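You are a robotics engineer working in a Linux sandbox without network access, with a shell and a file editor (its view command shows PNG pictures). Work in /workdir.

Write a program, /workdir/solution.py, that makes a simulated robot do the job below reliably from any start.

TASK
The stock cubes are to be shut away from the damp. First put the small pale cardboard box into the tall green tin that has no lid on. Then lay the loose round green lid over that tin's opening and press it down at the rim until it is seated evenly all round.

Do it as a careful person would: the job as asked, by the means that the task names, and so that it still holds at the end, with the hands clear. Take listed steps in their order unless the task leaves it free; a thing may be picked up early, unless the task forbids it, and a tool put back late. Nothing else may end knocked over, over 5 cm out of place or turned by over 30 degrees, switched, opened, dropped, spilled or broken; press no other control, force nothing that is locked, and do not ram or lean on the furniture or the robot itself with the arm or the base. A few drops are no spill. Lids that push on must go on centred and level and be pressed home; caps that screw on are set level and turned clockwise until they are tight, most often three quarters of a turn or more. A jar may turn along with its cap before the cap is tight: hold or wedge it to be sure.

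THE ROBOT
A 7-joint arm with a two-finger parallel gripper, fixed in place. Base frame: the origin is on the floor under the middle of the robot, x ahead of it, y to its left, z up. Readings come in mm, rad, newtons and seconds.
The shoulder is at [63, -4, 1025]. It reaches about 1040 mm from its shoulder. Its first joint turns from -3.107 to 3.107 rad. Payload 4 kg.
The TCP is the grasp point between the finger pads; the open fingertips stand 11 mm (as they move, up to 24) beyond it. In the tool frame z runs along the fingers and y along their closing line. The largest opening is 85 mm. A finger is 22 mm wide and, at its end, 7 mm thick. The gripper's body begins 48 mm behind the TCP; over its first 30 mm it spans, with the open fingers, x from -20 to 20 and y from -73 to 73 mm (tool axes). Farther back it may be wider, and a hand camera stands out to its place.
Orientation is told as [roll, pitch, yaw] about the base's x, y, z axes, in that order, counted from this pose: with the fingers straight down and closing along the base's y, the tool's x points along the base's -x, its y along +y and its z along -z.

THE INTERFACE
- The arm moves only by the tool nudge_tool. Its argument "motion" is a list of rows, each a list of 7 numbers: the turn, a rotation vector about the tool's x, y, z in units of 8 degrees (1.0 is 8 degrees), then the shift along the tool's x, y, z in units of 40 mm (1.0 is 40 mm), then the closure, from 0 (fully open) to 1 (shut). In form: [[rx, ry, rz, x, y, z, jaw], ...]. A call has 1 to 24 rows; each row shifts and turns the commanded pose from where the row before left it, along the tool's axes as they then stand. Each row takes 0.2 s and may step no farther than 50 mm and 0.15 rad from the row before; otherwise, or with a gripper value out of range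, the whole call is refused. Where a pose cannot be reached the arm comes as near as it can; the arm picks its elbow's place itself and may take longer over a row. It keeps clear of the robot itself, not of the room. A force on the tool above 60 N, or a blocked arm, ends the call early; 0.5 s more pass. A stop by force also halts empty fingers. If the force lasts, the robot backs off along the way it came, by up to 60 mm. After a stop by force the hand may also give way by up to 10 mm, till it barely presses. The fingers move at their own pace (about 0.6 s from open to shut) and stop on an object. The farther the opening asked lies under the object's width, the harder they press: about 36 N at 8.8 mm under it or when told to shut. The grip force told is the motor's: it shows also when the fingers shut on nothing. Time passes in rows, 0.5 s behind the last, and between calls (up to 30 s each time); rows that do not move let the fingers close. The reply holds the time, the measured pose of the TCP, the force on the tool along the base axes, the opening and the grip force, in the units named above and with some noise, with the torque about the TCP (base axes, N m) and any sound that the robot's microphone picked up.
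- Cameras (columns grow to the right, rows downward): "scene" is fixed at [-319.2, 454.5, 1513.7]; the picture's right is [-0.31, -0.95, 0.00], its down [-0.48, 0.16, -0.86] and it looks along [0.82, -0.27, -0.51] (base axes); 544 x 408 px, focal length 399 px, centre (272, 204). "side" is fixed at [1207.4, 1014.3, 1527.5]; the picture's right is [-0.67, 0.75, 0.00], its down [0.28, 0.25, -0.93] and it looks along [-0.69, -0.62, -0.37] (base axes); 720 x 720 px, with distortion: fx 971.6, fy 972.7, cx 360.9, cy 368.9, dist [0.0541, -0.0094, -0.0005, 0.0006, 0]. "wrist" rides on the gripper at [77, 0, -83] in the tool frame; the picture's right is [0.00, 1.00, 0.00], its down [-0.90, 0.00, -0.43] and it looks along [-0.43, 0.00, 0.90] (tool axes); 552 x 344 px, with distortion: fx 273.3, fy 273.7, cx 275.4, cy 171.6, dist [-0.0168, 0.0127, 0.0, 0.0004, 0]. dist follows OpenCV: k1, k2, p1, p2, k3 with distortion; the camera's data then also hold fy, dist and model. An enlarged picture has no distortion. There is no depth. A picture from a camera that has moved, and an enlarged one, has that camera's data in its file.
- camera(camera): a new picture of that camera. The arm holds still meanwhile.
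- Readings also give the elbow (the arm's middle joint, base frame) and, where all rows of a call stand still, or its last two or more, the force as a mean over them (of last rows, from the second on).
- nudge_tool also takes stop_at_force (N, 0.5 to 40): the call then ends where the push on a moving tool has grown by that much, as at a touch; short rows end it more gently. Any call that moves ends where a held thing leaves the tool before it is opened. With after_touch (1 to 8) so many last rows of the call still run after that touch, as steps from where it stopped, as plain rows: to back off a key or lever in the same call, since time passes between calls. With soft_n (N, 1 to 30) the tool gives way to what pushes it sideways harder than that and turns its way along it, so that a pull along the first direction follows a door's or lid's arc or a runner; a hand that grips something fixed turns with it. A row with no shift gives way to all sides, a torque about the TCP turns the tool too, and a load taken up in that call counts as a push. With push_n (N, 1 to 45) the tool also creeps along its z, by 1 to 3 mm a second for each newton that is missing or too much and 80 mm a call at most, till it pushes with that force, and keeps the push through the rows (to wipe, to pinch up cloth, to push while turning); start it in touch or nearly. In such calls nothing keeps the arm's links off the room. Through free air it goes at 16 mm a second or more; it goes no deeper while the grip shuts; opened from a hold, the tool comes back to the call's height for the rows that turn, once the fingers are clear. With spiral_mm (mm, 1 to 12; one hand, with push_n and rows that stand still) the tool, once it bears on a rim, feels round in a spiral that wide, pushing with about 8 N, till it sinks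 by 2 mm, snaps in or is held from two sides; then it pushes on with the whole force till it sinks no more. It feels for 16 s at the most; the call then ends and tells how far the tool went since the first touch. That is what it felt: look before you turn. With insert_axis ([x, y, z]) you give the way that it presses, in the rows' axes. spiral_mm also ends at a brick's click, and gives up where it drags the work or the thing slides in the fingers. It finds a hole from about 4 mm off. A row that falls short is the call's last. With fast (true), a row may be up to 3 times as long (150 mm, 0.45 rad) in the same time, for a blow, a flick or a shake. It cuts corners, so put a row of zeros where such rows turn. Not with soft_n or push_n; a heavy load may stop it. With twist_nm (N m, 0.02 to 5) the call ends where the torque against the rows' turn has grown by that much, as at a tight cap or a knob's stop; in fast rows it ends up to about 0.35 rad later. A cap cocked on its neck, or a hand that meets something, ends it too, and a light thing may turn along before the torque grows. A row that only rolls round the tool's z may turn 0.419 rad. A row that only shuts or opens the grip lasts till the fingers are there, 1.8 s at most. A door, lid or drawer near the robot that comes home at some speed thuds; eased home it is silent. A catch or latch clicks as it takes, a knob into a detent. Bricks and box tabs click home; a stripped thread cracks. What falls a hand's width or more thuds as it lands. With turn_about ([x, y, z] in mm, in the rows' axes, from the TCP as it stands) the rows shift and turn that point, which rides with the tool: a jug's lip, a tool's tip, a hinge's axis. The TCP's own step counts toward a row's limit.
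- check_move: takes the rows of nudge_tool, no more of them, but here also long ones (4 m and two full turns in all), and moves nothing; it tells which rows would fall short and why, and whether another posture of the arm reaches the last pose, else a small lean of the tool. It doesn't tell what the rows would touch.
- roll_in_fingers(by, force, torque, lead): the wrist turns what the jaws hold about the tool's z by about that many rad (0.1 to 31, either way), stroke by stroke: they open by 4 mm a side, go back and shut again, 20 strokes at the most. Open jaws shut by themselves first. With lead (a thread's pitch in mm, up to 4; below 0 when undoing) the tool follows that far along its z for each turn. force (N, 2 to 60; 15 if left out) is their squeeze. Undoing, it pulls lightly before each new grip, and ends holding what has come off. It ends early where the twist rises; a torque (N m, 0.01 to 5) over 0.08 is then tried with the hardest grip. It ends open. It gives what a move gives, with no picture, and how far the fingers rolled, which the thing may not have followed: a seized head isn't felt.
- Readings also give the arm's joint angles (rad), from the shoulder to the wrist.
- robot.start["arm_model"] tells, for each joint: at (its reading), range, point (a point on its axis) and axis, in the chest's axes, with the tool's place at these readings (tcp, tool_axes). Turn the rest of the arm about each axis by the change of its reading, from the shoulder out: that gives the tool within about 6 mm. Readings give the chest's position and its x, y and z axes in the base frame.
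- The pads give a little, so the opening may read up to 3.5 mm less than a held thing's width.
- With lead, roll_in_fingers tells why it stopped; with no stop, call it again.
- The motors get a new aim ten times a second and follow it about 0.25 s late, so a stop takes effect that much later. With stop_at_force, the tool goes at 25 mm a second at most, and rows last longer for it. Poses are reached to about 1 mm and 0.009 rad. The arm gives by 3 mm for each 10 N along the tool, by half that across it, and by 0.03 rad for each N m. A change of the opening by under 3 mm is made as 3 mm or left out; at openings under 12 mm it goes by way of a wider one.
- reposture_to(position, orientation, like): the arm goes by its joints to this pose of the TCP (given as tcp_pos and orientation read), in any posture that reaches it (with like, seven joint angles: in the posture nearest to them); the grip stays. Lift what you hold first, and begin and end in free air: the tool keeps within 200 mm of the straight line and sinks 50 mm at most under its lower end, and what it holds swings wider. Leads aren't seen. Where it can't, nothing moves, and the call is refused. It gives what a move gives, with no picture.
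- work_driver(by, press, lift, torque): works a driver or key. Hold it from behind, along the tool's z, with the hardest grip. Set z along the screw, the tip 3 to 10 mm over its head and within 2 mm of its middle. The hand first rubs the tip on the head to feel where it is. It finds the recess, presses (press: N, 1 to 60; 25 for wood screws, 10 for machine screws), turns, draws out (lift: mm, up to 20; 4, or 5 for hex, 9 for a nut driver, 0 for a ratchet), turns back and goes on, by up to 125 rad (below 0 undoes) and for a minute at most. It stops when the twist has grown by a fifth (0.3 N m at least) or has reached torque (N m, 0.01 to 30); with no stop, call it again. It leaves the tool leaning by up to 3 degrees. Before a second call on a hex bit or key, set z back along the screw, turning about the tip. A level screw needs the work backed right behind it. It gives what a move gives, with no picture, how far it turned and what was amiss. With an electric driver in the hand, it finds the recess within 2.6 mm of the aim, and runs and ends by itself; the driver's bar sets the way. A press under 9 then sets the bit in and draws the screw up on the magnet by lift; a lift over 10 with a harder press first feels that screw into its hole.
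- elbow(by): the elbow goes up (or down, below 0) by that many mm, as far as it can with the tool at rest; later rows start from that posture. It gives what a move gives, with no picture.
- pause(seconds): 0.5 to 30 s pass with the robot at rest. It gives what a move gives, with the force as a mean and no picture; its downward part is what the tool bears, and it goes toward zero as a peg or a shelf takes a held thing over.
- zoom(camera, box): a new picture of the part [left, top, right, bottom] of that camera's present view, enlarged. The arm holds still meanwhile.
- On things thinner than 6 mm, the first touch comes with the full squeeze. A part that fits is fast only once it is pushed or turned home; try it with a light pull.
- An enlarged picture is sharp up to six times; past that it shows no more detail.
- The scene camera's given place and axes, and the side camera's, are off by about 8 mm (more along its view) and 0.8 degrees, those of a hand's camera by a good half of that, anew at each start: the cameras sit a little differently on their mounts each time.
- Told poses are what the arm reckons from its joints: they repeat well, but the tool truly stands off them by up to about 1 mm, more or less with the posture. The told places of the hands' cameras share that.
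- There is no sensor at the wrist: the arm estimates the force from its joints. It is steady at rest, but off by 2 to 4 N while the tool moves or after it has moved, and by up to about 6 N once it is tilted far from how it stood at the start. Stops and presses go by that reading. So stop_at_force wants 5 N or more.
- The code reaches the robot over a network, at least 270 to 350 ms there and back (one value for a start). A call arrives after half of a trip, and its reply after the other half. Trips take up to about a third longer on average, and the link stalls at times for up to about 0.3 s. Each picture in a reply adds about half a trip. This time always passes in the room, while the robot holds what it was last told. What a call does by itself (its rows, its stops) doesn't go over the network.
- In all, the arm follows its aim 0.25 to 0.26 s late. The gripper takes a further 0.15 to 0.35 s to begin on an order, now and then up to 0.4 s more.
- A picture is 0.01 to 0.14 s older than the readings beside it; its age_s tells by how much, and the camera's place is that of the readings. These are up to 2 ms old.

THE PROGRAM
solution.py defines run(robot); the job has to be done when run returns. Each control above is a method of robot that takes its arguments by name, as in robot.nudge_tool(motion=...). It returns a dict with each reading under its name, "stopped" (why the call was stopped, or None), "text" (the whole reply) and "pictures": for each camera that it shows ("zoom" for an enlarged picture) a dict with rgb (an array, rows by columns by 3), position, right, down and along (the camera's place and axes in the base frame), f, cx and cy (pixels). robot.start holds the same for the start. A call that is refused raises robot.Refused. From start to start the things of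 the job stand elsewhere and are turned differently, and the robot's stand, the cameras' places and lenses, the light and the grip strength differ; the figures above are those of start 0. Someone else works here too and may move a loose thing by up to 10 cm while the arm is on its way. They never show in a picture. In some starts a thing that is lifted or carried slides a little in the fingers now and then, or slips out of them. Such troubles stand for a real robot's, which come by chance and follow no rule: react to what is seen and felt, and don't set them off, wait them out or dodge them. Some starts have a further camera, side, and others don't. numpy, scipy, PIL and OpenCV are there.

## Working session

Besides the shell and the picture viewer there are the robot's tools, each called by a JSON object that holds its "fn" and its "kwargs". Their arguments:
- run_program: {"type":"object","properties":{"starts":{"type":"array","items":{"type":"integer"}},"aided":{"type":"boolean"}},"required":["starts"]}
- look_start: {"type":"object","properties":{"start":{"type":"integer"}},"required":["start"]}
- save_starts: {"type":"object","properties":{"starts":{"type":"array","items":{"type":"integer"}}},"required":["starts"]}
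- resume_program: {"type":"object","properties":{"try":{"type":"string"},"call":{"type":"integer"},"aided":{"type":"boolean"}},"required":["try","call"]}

Start 0 reads:
time: 0.0
tcp_pos: [372.2, -54.1, 1258.8]
orientation: [0.0, 0.0, 0.0]
force: [0.0, 0.0, 0.0]
torque: [0.0, 0.0, 0.0]
finger_gap: 85.0
grip_force: 0.2
joint angles: [0.649, 0.068, 0.934, 1.122, -0.059, 1.979, -2.882]
elbow: [92.0, 14.1, 1444.0]
chest position: [0.1, 0.0, 1024.7]
chest axes: [[1.0, 0.0, 0.0], [0.0, 1.0, 0.0], [0.0, 0.0, 1.0]]
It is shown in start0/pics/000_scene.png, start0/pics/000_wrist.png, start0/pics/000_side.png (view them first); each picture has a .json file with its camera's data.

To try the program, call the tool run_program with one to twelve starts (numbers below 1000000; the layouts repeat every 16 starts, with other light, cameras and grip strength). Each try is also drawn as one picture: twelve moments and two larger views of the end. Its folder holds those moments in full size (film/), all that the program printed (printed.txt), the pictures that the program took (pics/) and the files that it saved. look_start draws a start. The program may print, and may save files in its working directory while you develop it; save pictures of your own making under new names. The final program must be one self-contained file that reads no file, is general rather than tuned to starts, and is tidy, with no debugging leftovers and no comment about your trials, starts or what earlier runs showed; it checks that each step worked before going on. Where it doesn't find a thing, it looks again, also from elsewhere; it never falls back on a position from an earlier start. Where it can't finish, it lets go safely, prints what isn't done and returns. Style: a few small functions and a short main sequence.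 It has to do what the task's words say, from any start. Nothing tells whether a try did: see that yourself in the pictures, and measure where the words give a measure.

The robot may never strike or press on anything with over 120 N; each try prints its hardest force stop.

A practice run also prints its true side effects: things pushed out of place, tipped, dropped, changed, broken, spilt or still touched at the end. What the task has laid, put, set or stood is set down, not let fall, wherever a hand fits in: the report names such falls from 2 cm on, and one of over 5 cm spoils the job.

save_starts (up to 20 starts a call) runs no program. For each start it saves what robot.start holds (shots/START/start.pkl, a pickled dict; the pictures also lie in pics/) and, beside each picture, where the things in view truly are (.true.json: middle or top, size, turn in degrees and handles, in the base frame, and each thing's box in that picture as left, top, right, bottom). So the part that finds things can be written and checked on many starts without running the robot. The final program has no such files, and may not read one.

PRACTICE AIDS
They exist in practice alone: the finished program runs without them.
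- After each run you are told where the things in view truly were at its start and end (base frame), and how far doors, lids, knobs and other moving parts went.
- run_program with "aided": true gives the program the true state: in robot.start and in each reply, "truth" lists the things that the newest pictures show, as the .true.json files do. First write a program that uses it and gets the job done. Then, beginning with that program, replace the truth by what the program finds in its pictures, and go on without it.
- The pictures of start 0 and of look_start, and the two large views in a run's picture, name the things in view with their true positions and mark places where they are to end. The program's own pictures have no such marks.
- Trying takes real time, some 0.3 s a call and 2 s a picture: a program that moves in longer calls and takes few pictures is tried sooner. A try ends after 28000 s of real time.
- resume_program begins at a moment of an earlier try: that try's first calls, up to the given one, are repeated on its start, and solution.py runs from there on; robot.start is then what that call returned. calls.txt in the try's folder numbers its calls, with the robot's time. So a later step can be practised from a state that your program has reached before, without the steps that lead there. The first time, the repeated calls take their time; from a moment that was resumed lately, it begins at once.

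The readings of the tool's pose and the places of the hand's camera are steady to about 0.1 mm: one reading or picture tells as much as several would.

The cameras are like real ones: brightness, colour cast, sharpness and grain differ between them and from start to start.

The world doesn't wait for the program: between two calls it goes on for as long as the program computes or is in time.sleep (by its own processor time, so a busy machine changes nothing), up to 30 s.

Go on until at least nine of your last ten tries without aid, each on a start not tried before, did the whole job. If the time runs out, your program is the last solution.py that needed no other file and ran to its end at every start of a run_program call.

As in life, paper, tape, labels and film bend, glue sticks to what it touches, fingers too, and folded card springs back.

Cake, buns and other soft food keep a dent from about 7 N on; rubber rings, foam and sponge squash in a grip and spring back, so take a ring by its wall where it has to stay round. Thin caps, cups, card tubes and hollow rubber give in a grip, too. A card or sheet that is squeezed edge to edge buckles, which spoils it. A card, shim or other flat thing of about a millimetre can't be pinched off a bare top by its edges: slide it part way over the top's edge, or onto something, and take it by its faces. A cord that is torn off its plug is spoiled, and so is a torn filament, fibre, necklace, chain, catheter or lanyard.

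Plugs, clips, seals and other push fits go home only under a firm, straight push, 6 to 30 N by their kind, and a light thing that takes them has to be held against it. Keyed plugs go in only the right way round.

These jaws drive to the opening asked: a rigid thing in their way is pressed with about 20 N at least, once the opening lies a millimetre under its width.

```bash
cd /workdir; ls -laR . | head -50; cat start0/pics/*.json; nproc; python3 -c "import cv2, scipy, numpy; print(cv2.__version__, scipy.__version__, numpy.__version__)"
```

```text
.:
total 16
drwxr-xr-x  4 agent agent 4096 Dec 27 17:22 .
drwxr-xr-x 22 root  root  4096 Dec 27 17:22 ..
drwxr-xr-x  2 agent agent 4096 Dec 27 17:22 pics
drwxr-xr-x  3 agent agent 4096 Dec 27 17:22 start0

./pics:
total 8
drwxr-xr-x 2 agent agent 4096 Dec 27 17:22 .
drwxr-xr-x 4 agent agent 4096 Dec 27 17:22 ..

./start0:
total 12
drwxr-xr-x 3 agent agent 4096 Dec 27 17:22 .
drwxr-xr-x 4 agent agent 4096 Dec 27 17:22 ..
drwxr-xr-x 2 agent agent 4096 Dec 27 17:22 pics

./start0/pics:
total 1184
drwxr-xr-x 2 agent agent   4096 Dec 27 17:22 .
drwxr-xr-x 3 agent agent   4096 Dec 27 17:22 ..
-rw-r--r-- 1 agent agent    198 Jan  1  1970 000_scene.json
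-rw-r--r-- 1 agent agent 354997 Jan  1  1970 000_scene.png
-rw-r--r-- 1 agent agent    277 Jan  1  1970 000_side.json
-rw-r--r-- 1 agent agent 589721 Jan  1  1970 000_side.png
-rw-r--r-- 1 agent agent    267 Jan  1  1970 000_wrist.json
-rw-r--r-- 1 agent agent 244490 Jan  1  1970 000_wrist.png
{"position": [-319.2, 454.5, 1513.7], "right": [-0.3131, -0.9497, 0.0], "down": [-0.4835, 0.1594, -0.8607], "along": [0.8174, -0.2695, -0.5091], "f": 399.4, "cx": 272.0, "cy": 204.0, "age_s": 0.027}{"position": [1207.4, 1014.3, 1527.5], "right": [-0.6651, 0.7467, 0.0], "down": [0.2754, 0.2453, -0.9295], "along": [-0.6941, -0.6182, -0.3688], "f": 971.6, "cx": 360.9, "cy": 368.9, "fy": 972.7, "dist": [0.0541, -0.0094, -0.0005, 0.0006, 0], "model": "radial", "age_s": 0.031}{"position": [294.8, -54.7, 1341.7], "right": [0.0008, 1.0, -0.0007], "down": [0.9024, -0.0004, 0.431], "along": [0.431, -0.001, -0.9024], "f": 273.3, "cx": 275.4, "cy": 171.6, "fy": 273.7, "dist": [-0.0168, 0.0127, 0.0, 0.0004, 0], "model": "radial", "age_s": 0.047}2
4.12.0 1.16.1 2.3.5
```

View /workdir/start0/pics/000_scene.png

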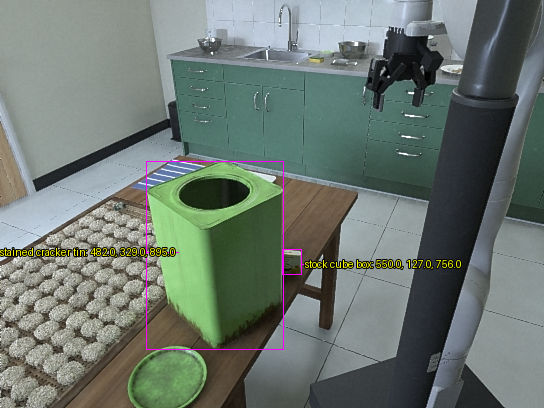

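View /workdir/start0/pics/000_wrist.png

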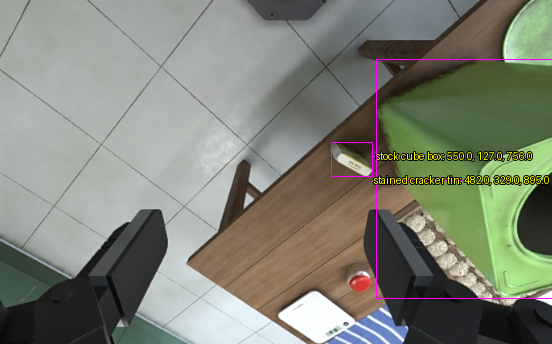

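View /workdir/start0/pics/000_side.png

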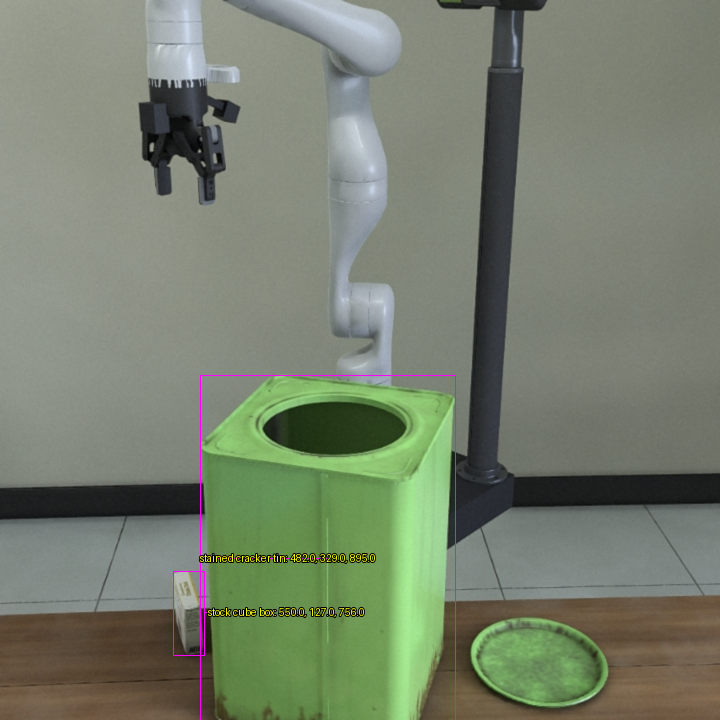

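{"fn": "save_starts", "kwargs": {"starts": [0,1,2,3,4,5,6,7,8,9,10,11,12,13,14,15]}}

```text
shots/0: start.pkl, pics/000_scene.true.json, pics/000_wrist.true.json, pics/000_side.true.json
shots/1: start.pkl, pics/000_scene.true.json, pics/000_wrist.true.json, pics/000_side.true.json
shots/2: start.pkl, pics/000_scene.true.json, pics/000_wrist.true.json, pics/000_side.true.json
shots/3: start.pkl, pics/000_scene.true.json, pics/000_wrist.true.json, pics/000_side.true.json
shots/4: start.pkl, pics/000_scene.true.json, pics/000_wrist.true.json, pics/000_side.true.json
shots/5: start.pkl, pics/000_scene.true.json, pics/000_wrist.true.json, pics/000_side.true.json
shots/6: start.pkl, pics/000_scene.true.json, pics/000_wrist.true.json, pics/000_side.true.json
shots/7: start.pkl, pics/000_scene.true.json, pics/000_wrist.true.json, pics/000_side.true.json
shots/8: start.pkl, pics/000_scene.true.json, pics/000_wrist.true.json, pics/000_side.true.json
shots/9: start.pkl, pics/000_scene.true.json, pics/000_wrist.true.json, pics/000_side.true.json
shots/10: start.pkl, pics/000_scene.true.json, pics/000_wrist.true.json, pics/000_side.true.json
shots/11: start.pkl, pics/000_scene.true.json, pics/000_wrist.true.json, pics/000_side.true.json
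shots/12: start.pkl, pics/000_scene.true.json, pics/000_wrist.true.json, pics/000_side.true.json
shots/13: start.pkl, pics/000_scene.true.json, pics/000_wrist.true.json, pics/000_side.true.json
shots/14: start.pkl, pics/000_scene.true.json, pics/000_wrist.true.json, pics/000_side.true.json
shots/15: start.pkl, pics/000_scene.true.json, pics/000_wrist.true.json, pics/000_side.true.json
```

```bash
cd /workdir; ls -R shots/0; for c in scene wrist side; do cat shots/0/pics/000_$c.true.json; echo; done; python3 -c "
import pickle
s=pickle.load(open('shots/0/start.pkl','rb'))
for k,v in s.items():
    if k=='pictures':
        for c,p in v.items(): print(c,{a:(b if a!='rgb' else b.shape) for a,b in p.items()})
    else: print(k,v)
"
```

```text
shots/0:
pics
start.pkl

shots/0/pics:
000_scene.json
000_scene.png
000_scene.true.json
000_side.json
000_side.png
000_side.true.json
000_wrist.json
000_wrist.png
000_wrist.true.json
{"time_s": 0.0, "things": [{"name": "stock cube box", "centre": [550.0, 127.0, 756.0], "size": [88.0, 24.0, 72.0], "yaw": -119.0, "tilt": 0, "foot_top_z": [720.0, 792.0], "box": [282, 249, 301, 274]}, {"name": "stained cracker tin", "centre": [482.0, 329.0, 895.0], "size": [235.0, 235.0, 348.0], "yaw": -65.0, "tilt": 1, "foot_top_z": [720.0, 1071.0], "box": [146, 161, 283, 349]}]}
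{"time_s": 0.0, "things": [{"name": "stock cube box", "centre": [550.0, 127.0, 756.0], "size": [88.0, 24.0, 72.0], "yaw": -119.0, "tilt": 0, "foot_top_z": [720.0, 792.0], "box": [331, 142, 372, 176]}, {"name": "stained cracker tin", "centre": [482.0, 329.0, 895.0], "size": [235.0, 235.0, 348.0], "yaw": -65.0, "tilt": 1, "foot_top_z": [720.0, 1071.0], "box": [376, 59, 555, 298]}]}
{"time_s": 0.0, "things": [{"name": "stock cube box", "centre": [550.0, 127.0, 756.0], "size": [88.0, 24.0, 72.0], "yaw": -119.0, "tilt": 0, "foot_top_z": [720.0, 792.0], "box": [173, 571, 204, 655]}, {"name": "stained cracker tin", "centre": [482.0, 329.0, 895.0], "size": [235.0, 235.0, 348.0], "yaw": -65.0, "tilt": 1, "foot_top_z": [720.0, 1071.0], "box": [200, 375, 455, 740]}]}
stopped None
text time: 0.0
tcp_pos: [372.2, -54.1, 1258.8]
orientation: [0.0, 0.0, 0.0]
force: [0.0, 0.0, 0.0]
torque: [0.0, 0.0, 0.0]
finger_gap: 85.0
grip_force: 0.2
joint angles: [0.649, 0.068, 0.934, 1.122, -0.059, 1.979, -2.882]
elbow: [92.0, 14.1, 1444.0]
chest position: [0.1, 0.0, 1024.7]
chest axes: [[1.0, 0.0, 0.0], [0.0, 1.0, 0.0], [0.0, 0.0, 1.0]]
time 0.0
tcp_pos [372.2, -54.1, 1258.8]
orientation [0.0, 0.0, 0.0]
force [0.0, 0.0, 0.0]
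torque [0.0, 0.0, 0.0]
finger_gap 85.0
grip_force 0.2
joint angles [0.649, 0.068, 0.934, 1.122, -0.059, 1.979, -2.882]
elbow [92.0, 14.1, 1444.0]
chest position [0.1, 0.0, 1024.7]
chest axes [[1.0, 0.0, 0.0], [0.0, 1.0, 0.0], [0.0, 0.0, 1.0]]
scene {'position': array([-319.2,  454.5, 1513.7]), 'right': array([-0.3131, -0.9497,  0.    ]), 'down': array([-0.4835,  0.1594, -0.8607]), 'along': array([ 0.8174, -0.2695, -0.5091]), 'f': 399.4, 'cx': 272.0, 'cy': 204.0, 'age_s': 0.027, 'rgb': (408, 544, 3)}
wrist {'position': array([ 294.8,  -54.7, 1341.7]), 'right': array([ 8.e-04,  1.e+00, -7.e-04]), 'down': array([ 9.024e-01, -4.000e-04,  4.310e-01]), 'along': array([ 0.431 , -0.001 , -0.9024]), 'f': 273.3, 'cx': 275.4, 'cy': 171.6, 'fy': 273.7, 'dist': array([-0.0168,  0.0127,  0.    ,  0.0004,  0.    ]), 'model': 'radial', 'age_s': 0.047, 'rgb': (344, 552, 3)}
side {'position': array([1207.4, 1014.3, 1527.5]), 'right': array([-0.6651,  0.7467,  0.    ]), 'down': array([ 0.2754,  0.2453, -0.9295]), 'along': array([-0.6941, -0.6182, -0.3688]), 'f': 971.6, 'cx': 360.9, 'cy': 368.9, 'fy': 972.7, 'dist': array([ 0.0541, -0.0094, -0.0005,  0.0006,  0.    ]), 'model': 'radial', 'age_s': 0.031, 'rgb': (720, 720, 3)}
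arm_model {'at': [0.64909, 0.06754, 0.93427, 1.12277, -0.05899, 1.97833, -2.88101], 'range': [[-3.05433, 3.05433], [-2.19911, 2.19911], [-3.05433, 3.05433], [0.03491, 2.53073], [-3.05433, 3.05433], [-2.04204, 2.04204], [-3.05433, 3.05433]], 'point': [[60.0, 0.0, -128.4], [63.2, -4.3, 0.0], [78.4, -0.8, 209.9], [91.5, 13.9, 419.5], [278.2, -29.3, 501.6], [372.3, -54.2, 543.6], [372.2, -54.0, 376.1]], 'axis': [[0.0, 0.0, 1.0], [-0.6044, 0.7967, 0.0], [-0.0538, -0.0408, -0.9977], [0.2799, 0.9585, -0.0543], [-0.8872, 0.2366, -0.396], [0.2578, 0.9662, -0.0003], [0.0004, 0.0001, 1.0]], 'slides': [False, False, False, False, False, False, False], 'tcp': [372.2, -54.1, 234.1], 'tool_axes': [[-1.0, 0.0002, 0.0004], [0.0002, 1.0, -0.0001], [-0.0004, -0.0001, -1.0]]}
```

```bash
cd /workdir; python3 -c "
import pickle,json,numpy as np,cv2
for i in range(16):
    s=pickle.load(open(f'shots/{i}/start.pkl','rb'))
    th={}
    for c in s['pictures']:
        for t in json.load(open(f'shots/{i}/pics/000_{c}.true.json'))['things']: th.setdefault(t['name'],t).setdefault('cams',[]).append(c)
    print(i,s['tcp_pos'],s['orientation'],s['joint angles'],s['chest position'],list(s['pictures']))
    for c,p in s['pictures'].items(): print('     ',c,p['position'],p['along'],p['f'],p['rgb'].shape)
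    for t in th.values(): print('    ',{k:v for k,v in t.items() if k!='box'})
for c,w,h in (('scene',544,408),('wrist',552,344),('side',450,450)):
    ims=[]
    for i in range(16):
        s=pickle.load(open(f'shots/{i}/start.pkl','rb'))
        im=cv2.resize(s['pictures'][c]['rgb'][:,:,::-1],(w,h),interpolation=cv2.INTER_AREA) if c in s['pictures'] else np.zeros((h,w,3),np.uint8)
        cv2.putText(im,str(i),(5,25),0,0.9,(0,0,255),2); ims.append(im)
    for k in range(2):
        cv2.imwrite(f'm_{c}{k}.png',np.vstack([np.hstack(ims[k*8+r*3:min(k*8+8,k*8+r*3+3)]+([np.zeros((h,w,3),np.uint8)] if r==2 else [])) for r in range(3)]))
"
```

```text
0 [372.2, -54.1, 1258.8] [0.0, 0.0, 0.0] [0.649, 0.068, 0.934, 1.122, -0.059, 1.979, -2.882] [0.1, 0.0, 1024.7] ['scene', 'wrist', 'side']
      scene [-319.2  454.5 1513.7] [ 0.8174 -0.2695 -0.5091] 399.4 (408, 544, 3)
      wrist [ 294.8  -54.7 1341.7] [ 0.431  -0.001  -0.9024] 273.3 (344, 552, 3)
      side [1207.4 1014.3 1527.5] [-0.6941 -0.6182 -0.3688] 971.6 (720, 720, 3)
     {'name': 'stock cube box', 'centre': [550.0, 127.0, 756.0], 'size': [88.0, 24.0, 72.0], 'yaw': -119.0, 'tilt': 0, 'foot_top_z': [720.0, 792.0], 'cams': ['scene', 'wrist', 'side']}
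     {'name': 'stained cracker tin', 'centre': [482.0, 329.0, 895.0], 'size': [235.0, 235.0, 348.0], 'yaw': -65.0, 'tilt': 1, 'foot_top_z': [720.0, 1071.0], 'cams': ['scene', 'wrist', 'side']}
1 [195.4, 321.5, 1259.0] [0.0, 0.0, 0.0] [1.271, 0.143, 0.133, 1.011, -0.021, 1.988, 1.995] [-0.2, 0.0, 1024.8] ['scene', 'wrist', 'side']
      scene [ 513.  -220.2 1786.8] [-0.1227  0.564  -0.8166] 499.5 (408, 544, 3)
      wrist [ 118.4  320.6 1341.7] [ 0.4304 -0.0011 -0.9026] 273.3 (344, 552, 3)
      side [ 364.  -548.4 1311.4] [ 0.0341  0.9573 -0.2872] 684.5 (720, 720, 3)
     {'name': 'stock cube box', 'centre': [660.0, 154.0, 756.0], 'size': [88.0, 24.0, 72.0], 'yaw': -156.0, 'tilt': 0, 'foot_top_z': [720.0, 792.0], 'cams': ['scene', 'wrist', 'side']}
     {'name': 'stained cracker tin', 'centre': [458.0, 307.0, 894.0], 'size': [235.0, 235.0, 348.0], 'yaw': -16.0, 'tilt': 0, 'foot_top_z': [720.0, 1068.0], 'cams': ['scene', 'wrist', 'side']}
2 [208.7, 312.7, 1259.2] [0.0, 0.0, 0.0] [1.147, 0.14, 0.031, 1.014, -0.005, 1.986, 2.023] [-0.1, 0.1, 1024.9] ['scene', 'wrist', 'side']
      scene [ 365.4 -403.5 1470.5] [-0.0146  0.8849 -0.4655] 398.8 (408, 544, 3)
      wrist [ 132.6  312.2 1341.6] [ 0.4318  0.0016 -0.902 ] 273.3 (344, 552, 3)
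      side [  425.5 -1139.8  1661.9] [ 0.0015  0.9272 -0.3745] 971.6 (720, 720, 3)
     {'name': 'stock cube box', 'centre': [576.0, 213.0, 756.0], 'size': [88.0, 24.0, 72.0], 'yaw': -34.0, 'tilt': 0, 'foot_top_z': [720.0, 792.0], 'cams': ['scene', 'wrist', 'side']}
     {'name': 'stained cracker tin', 'centre': [453.0, 382.0, 894.0], 'size': [235.0, 235.0, 348.0], 'yaw': 135.0, 'tilt': 0, 'foot_top_z': [720.0, 1068.0], 'cams': ['scene', 'wrist', 'side']}
3 [373.4, 48.6, 1259.0] [0.001, -0.002, 0.0] [2.152, -0.36, 1.375, 1.127, 0.4, 2.049, 2.545] [0.1, -0.1, 1025.0] ['scene', 'wrist', 'side']
      scene [1114.2  169.2 1553.5] [-0.8062  0.0412 -0.5902] 387.1 (408, 544, 3)
      wrist [ 297.2   48.8 1341.9] [ 4.324e-01  8.000e-04 -9.017e-01] 273.3 (344, 552, 3)
      side [ 789.5  968.6 1426.7] [-0.4819 -0.7892 -0.3807] 760.9 (720, 720, 3)
     {'name': 'stock cube box', 'centre': [598.0, 64.0, 756.0], 'size': [88.0, 24.0, 72.0], 'yaw': 178.0, 'tilt': 0, 'foot_top_z': [720.0, 792.0], 'cams': ['scene', 'wrist', 'side']}
     {'name': 'stained cracker tin', 'centre': [453.0, 247.0, 894.0], 'size': [235.0, 235.0, 348.0], 'yaw': 165.0, 'tilt': 0, 'foot_top_z': [720.0, 1068.0], 'cams': ['scene', 'wrist', 'side']}
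4 [370.6, -65.7, 1259.0] [0.0, 0.0, 0.0] [0.585, 0.068, 0.904, 1.121, -0.058, 1.977, -2.847] [0.2, 0.1, 1024.8] ['scene', 'wrist', 'side']
      scene [ 343.1 -865.4 1740.2] [ 0.1113  0.8544 -0.5075] 560.5 (408, 544, 3)
      wrist [ 293.7  -64.5 1341.5] [ 0.4307 -0.0011 -0.9025] 273.3 (344, 552, 3)
      side [  375.2 -1408.4  1452.3] [ 0.076   0.9714 -0.225 ] 971.6 (720, 720, 3)
     {'name': 'stock cube box', 'centre': [712.0, 149.0, 756.0], 'size': [88.0, 24.0, 72.0], 'yaw': -12.0, 'tilt': 0, 'foot_top_z': [720.0, 792.0], 'cams': ['scene', 'wrist', 'side']}
     {'name': 'stained cracker tin', 'centre': [480.0, 231.0, 894.0], 'size': [235.0, 235.0, 348.0], 'yaw': -132.0, 'tilt': 0, 'foot_top_z': [720.0, 1068.0], 'cams': ['scene', 'wrist', 'side']}
5 [122.1, 356.3, 1258.8] [-0.002, 0.001, 0.0] [1.405, 0.18, 0.014, 0.965, -0.002, 1.997, 1.749] [0.1, 0.0, 1024.9] ['scene', 'wrist', 'side']
      scene [ 384.  -493.5 1540.4] [-0.0274  0.837  -0.5466] 394.9 (408, 544, 3)
      wrist [  45.5  355.6 1341.6] [ 4.317e-01 -7.000e-04 -9.020e-01] 273.3 (344, 552, 3)
      side [  190.1 -1317.9  1466.5] [ 0.1542  0.9552 -0.2524] 971.6 (720, 720, 3)
     {'name': 'stock cube box', 'centre': [583.0, 63.0, 756.0], 'size': [88.0, 24.0, 72.0], 'yaw': -57.0, 'tilt': 0, 'foot_top_z': [720.0, 792.0], 'cams': ['scene', 'wrist', 'side']}
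     {'name': 'stained cracker tin', 'centre': [467.0, 281.0, 894.0], 'size': [235.0, 235.0, 348.0], 'yaw': -56.0, 'tilt': 0, 'foot_top_z': [720.0, 1068.0], 'cams': ['scene', 'wrist', 'side']}
6 [376.1, 11.6, 1259.3] [0.0, -0.004, -0.002] [2.028, -0.358, 1.367, 1.131, 0.4, 2.049, 2.658] [-0.1, 0.0, 1024.7] ['scene', 'wrist', 'side']
      scene [ 963.1  295.8 1691.9] [-0.6855 -0.0473 -0.7265] 409.6 (408, 544, 3)
      wrist [ 298.4   11.4 1341.8] [ 0.4344 -0.0016 -0.9007] 273.3 (344, 552, 3)
      side [-446.3  594.3 1320.8] [ 0.8955 -0.3254 -0.3036] 682.0 (720, 720, 3)
     {'name': 'stock cube box', 'centre': [570.0, 115.0, 756.0], 'size': [88.0, 24.0, 72.0], 'yaw': 32.0, 'tilt': 0, 'foot_top_z': [720.0, 792.0], 'cams': ['scene', 'wrist', 'side']}
     {'name': 'stained cracker tin', 'centre': [426.0, 328.0, 894.0], 'size': [235.0, 235.0, 348.0], 'yaw': 153.0, 'tilt': 0, 'foot_top_z': [720.0, 1068.0], 'cams': ['scene', 'wrist', 'side']}
7 [356.4, 119.2, 1258.6] [-0.002, 0.002, 0.0] [0.112, 0.086, -0.312, 1.084, 0.03, 1.977, 2.73] [0.1, -0.0, 1024.7] ['scene', 'wrist', 'side']
      scene [  50.2 -639.9 1545.3] [ 0.0234  0.962  -0.2722] 271.4 (408, 544, 3)
      wrist [ 280.1  120.5 1341.1] [ 0.4303 -0.0033 -0.9027] 273.3 (344, 552, 3)
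      side [1167.   658.8 1319.8] [-0.8652 -0.3892 -0.3161] 645.1 (720, 720, 3)
     {'name': 'stock cube box', 'centre': [683.0, 219.0, 756.0], 'size': [88.0, 24.0, 72.0], 'yaw': -29.0, 'tilt': 0, 'foot_top_z': [720.0, 792.0], 'cams': ['scene', 'wrist', 'side']}
     {'name': 'stained cracker tin', 'centre': [364.0, 371.0, 894.0], 'size': [235.0, 235.0, 348.0], 'yaw': -146.0, 'tilt': 0, 'foot_top_z': [720.0, 1068.0], 'cams': ['scene', 'wrist', 'side']}
8 [178.4, 330.6, 1259.0] [0.0, 0.0, 0.0] [1.236, 0.152, 0.019, 1.0, -0.003, 1.99, 1.922] [-0.0, 0.1, 1024.8] ['scene', 'wrist', 'side']
      scene [1062.3  762.1 1509.3] [-0.696  -0.5248 -0.49  ] 445.1 (408, 544, 3)
      wrist [ 101.5  331.7 1341.6] [ 4.299e-01 -3.000e-04 -9.029e-01] 273.3 (344, 552, 3)
      side [ 565.6 1434.8 1563. ] [-0.1214 -0.9031 -0.412 ] 971.6 (720, 720, 3)
     {'name': 'stock cube box', 'centre': [687.0, 169.0, 756.0], 'size': [88.0, 24.0, 72.0], 'yaw': -117.0, 'tilt': 0, 'foot_top_z': [720.0, 792.0], 'cams': ['scene', 'wrist', 'side']}
     {'name': 'stained cracker tin', 'centre': [507.0, 330.0, 894.0], 'size': [235.0, 235.0, 348.0], 'yaw': -22.0, 'tilt': 0, 'foot_top_z': [720.0, 1068.0], 'cams': ['scene', 'wrist', 'side']}
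9 [374.7, 37.9, 1259.0] [0.0, 0.0, -0.002] [2.119, -0.358, 1.379, 1.127, 0.398, 2.051, 2.578] [0.1, 0.1, 1024.9] ['scene', 'wrist', 'side']
      scene [ 475.4 -289.5 1825.2] [ 0.0126  0.6059 -0.7954] 501.9 (408, 544, 3)
      wrist [ 298.6   38.4 1341.8] [ 4.305e-01  3.000e-04 -9.026e-01] 273.3 (344, 552, 3)
      side [ 783.4 -593.6 1264. ] [-0.2556  0.9338 -0.2504] 680.7 (720, 720, 3)
     {'name': 'stock cube box', 'centre': [798.0, 116.0, 756.0], 'size': [88.0, 24.0, 72.0], 'yaw': -28.0, 'tilt': 0, 'foot_top_z': [720.0, 792.0], 'cams': ['scene', 'wrist', 'side']}
     {'name': 'stained cracker tin', 'centre': [566.0, 330.0, 895.0], 'size': [235.0, 235.0, 348.0], 'yaw': -54.0, 'tilt': 1, 'foot_top_z': [720.0, 1071.0], 'cams': ['scene', 'wrist', 'side']}
10 [223.8, 302.2, 1259.4] [0.0, -0.002, 0.0] [1.176, 0.131, 0.133, 1.025, -0.017, 1.986, 2.091] [-0.1, 0.1, 1024.9] ['scene', 'wrist', 'side']
      scene [ 911.2  201.7 1829.5] [-0.5145  0.0684 -0.8548] 380.9 (408, 544, 3)
      wrist [ 147.   301.1 1341.9] [ 0.4311 -0.0011 -0.9023] 273.3 (344, 552, 3)
      side [ 204.1 -596.4 1272.8] [ 0.2889  0.9379 -0.1922] 821.0 (720, 720, 3)
     {'name': 'stock cube box', 'centre': [710.0, 215.0, 758.0], 'size': [88.0, 24.0, 72.0], 'yaw': -75.0, 'tilt': 4, 'foot_top_z': [720.0, 796.0], 'cams': ['scene', 'wrist', 'side']}
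     {'name': 'stained cracker tin', 'centre': [432.0, 276.0, 894.0], 'size': [235.0, 235.0, 348.0], 'yaw': 46.0, 'tilt': 0, 'foot_top_z': [720.0, 1068.0], 'cams': ['scene', 'wrist', 'side']}
11 [157.1, 341.4, 1258.9] [-0.002, 0.0, 0.0] [1.302, 0.162, 0.016, 0.986, -0.002, 1.993, 1.855] [-0.0, 0.1, 1024.9] ['scene', 'wrist', 'side']
      scene [ 168.8 -480.6 1538.2] [ 0.4092  0.7647 -0.4978] 432.6 (408, 544, 3)
      wrist [  79.5  341.1 1341.6] [ 0.4308 -0.001  -0.9024] 273.3 (344, 552, 3)
      side [-273.9  744.8 1335.3] [ 0.7845 -0.527  -0.3269] 673.4 (720, 720, 3)
     {'name': 'stock cube box', 'centre': [716.0, 1.0, 756.0], 'size': [88.0, 24.0, 72.0], 'yaw': -83.0, 'tilt': 0, 'foot_top_z': [720.0, 792.0], 'cams': ['scene', 'wrist', 'side']}
     {'name': 'stained cracker tin', 'centre': [595.0, 293.0, 895.0], 'size': [235.0, 235.0, 348.0], 'yaw': -60.0, 'tilt': 1, 'foot_top_z': [720.0, 1071.0], 'cams': ['scene', 'wrist', 'side']}
12 [104.2, 361.5, 1258.8] [0.0, 0.0, 0.0] [1.454, 0.187, 0.012, 0.958, -0.002, 1.998, 1.698] [0.2, -0.1, 1024.8] ['scene', 'wrist', 'side']
      scene [ 505.1 -282.7 1723.7] [-0.117   0.6455 -0.7548] 450.0 (408, 544, 3)
      wrist [  26.4  362.2 1341.5] [ 4.298e-01  3.000e-04 -9.030e-01] 273.3 (344, 552, 3)
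      side [1273.8  290.9 1221.4] [-0.9786 -0.0417 -0.2015] 638.2 (720, 720, 3)
     {'name': 'stock cube box', 'centre': [631.0, 129.0, 756.0], 'size': [88.0, 24.0, 72.0], 'yaw': 152.0, 'tilt': 0, 'foot_top_z': [720.0, 792.0], 'cams': ['scene', 'wrist', 'side']}
     {'name': 'stained cracker tin', 'centre': [462.0, 310.0, 894.0], 'size': [235.0, 235.0, 348.0], 'yaw': 86.0, 'tilt': 0, 'foot_top_z': [720.0, 1068.0], 'cams': ['scene', 'wrist', 'side']}
13 [367.0, 83.2, 1258.8] [0.0, 0.0, 0.0] [2.269, -0.358, 1.388, 1.126, 0.398, 2.051, 2.438] [-0.2, 0.0, 1024.9] ['scene', 'wrist', 'side']
      scene [-480.9  596.1 1891.1] [ 0.6713 -0.3183 -0.6694] 546.7 (408, 544, 3)
      wrist [ 289.2   82.7 1341.7] [ 0.4297  0.0016 -0.9029] 273.3 (344, 552, 3)
      side [  41.1 -882.9 1484.8] [ 0.2564  0.9031 -0.3446] 971.6 (720, 720, 3)
     {'name': 'stock cube box', 'centre': [587.0, 24.0, 756.0], 'size': [88.0, 24.0, 72.0], 'yaw': -62.0, 'tilt': 0, 'foot_top_z': [720.0, 792.0], 'cams': ['scene', 'wrist', 'side']}
     {'name': 'stained cracker tin', 'centre': [507.0, 244.0, 894.0], 'size': [235.0, 235.0, 348.0], 'yaw': -54.0, 'tilt': 0, 'foot_top_z': [720.0, 1068.0], 'cams': ['scene', 'wrist', 'side']}
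14 [193.2, 322.6, 1258.6] [-0.002, 0.0, 0.002] [1.276, 0.145, 0.133, 1.011, -0.021, 1.988, 1.99] [0.1, 0.1, 1024.8] ['scene', 'wrist', 'side']
      scene [ 896.   903.6 1619.6] [-0.5028 -0.6455 -0.5749] 469.4 (408, 544, 3)
      wrist [ 116.4  321.6 1341.4] [ 4.299e-01 -8.000e-04 -9.029e-01] 273.3 (344, 552, 3)
      side [ 466.8 -601.2 1280.7] [-0.02    0.9723 -0.2329] 709.9 (720, 720, 3)
     {'name': 'stock cube box', 'centre': [760.0, 213.0, 756.0], 'size': [88.0, 24.0, 72.0], 'yaw': -159.0, 'tilt': 0, 'foot_top_z': [720.0, 792.0], 'cams': ['scene', 'wrist', 'side']}
     {'name': 'stained cracker tin', 'centre': [418.0, 346.0, 894.0], 'size': [235.0, 235.0, 348.0], 'yaw': 83.0, 'tilt': 0, 'foot_top_z': [720.0, 1068.0], 'cams': ['scene', 'wrist', 'side']}
15 [74.3, 368.2, 1259.5] [0.0, 0.0, 0.001] [1.346, 0.211, -0.271, 0.932, 0.063, 2.005, 1.559] [0.0, 0.0, 1025.0] ['scene', 'wrist', 'side']
      scene [ 568.9  975.4 1624.6] [-0.2374 -0.7455 -0.6228] 450.5 (408, 544, 3)
      wrist [  -3.4  367.8 1342.2] [ 4.303e-01  3.000e-04 -9.027e-01] 273.3 (344, 552, 3)
      side [ 385.2 -494.7 1381.3] [-0.0012  0.9313 -0.3643] 682.8 (720, 720, 3)
     {'name': 'stock cube box', 'centre': [637.0, 173.0, 756.0], 'size': [88.0, 24.0, 72.0], 'yaw': 145.0, 'tilt': 0, 'foot_top_z': [720.0, 792.0], 'cams': ['scene', 'wrist', 'side']}
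     {'name': 'stained cracker tin', 'centre': [465.0, 342.0, 894.0], 'size': [235.0, 235.0, 348.0], 'yaw': -31.0, 'tilt': 0, 'foot_top_z': [720.0, 1068.0], 'cams': ['scene', 'wrist', 'side']}
```

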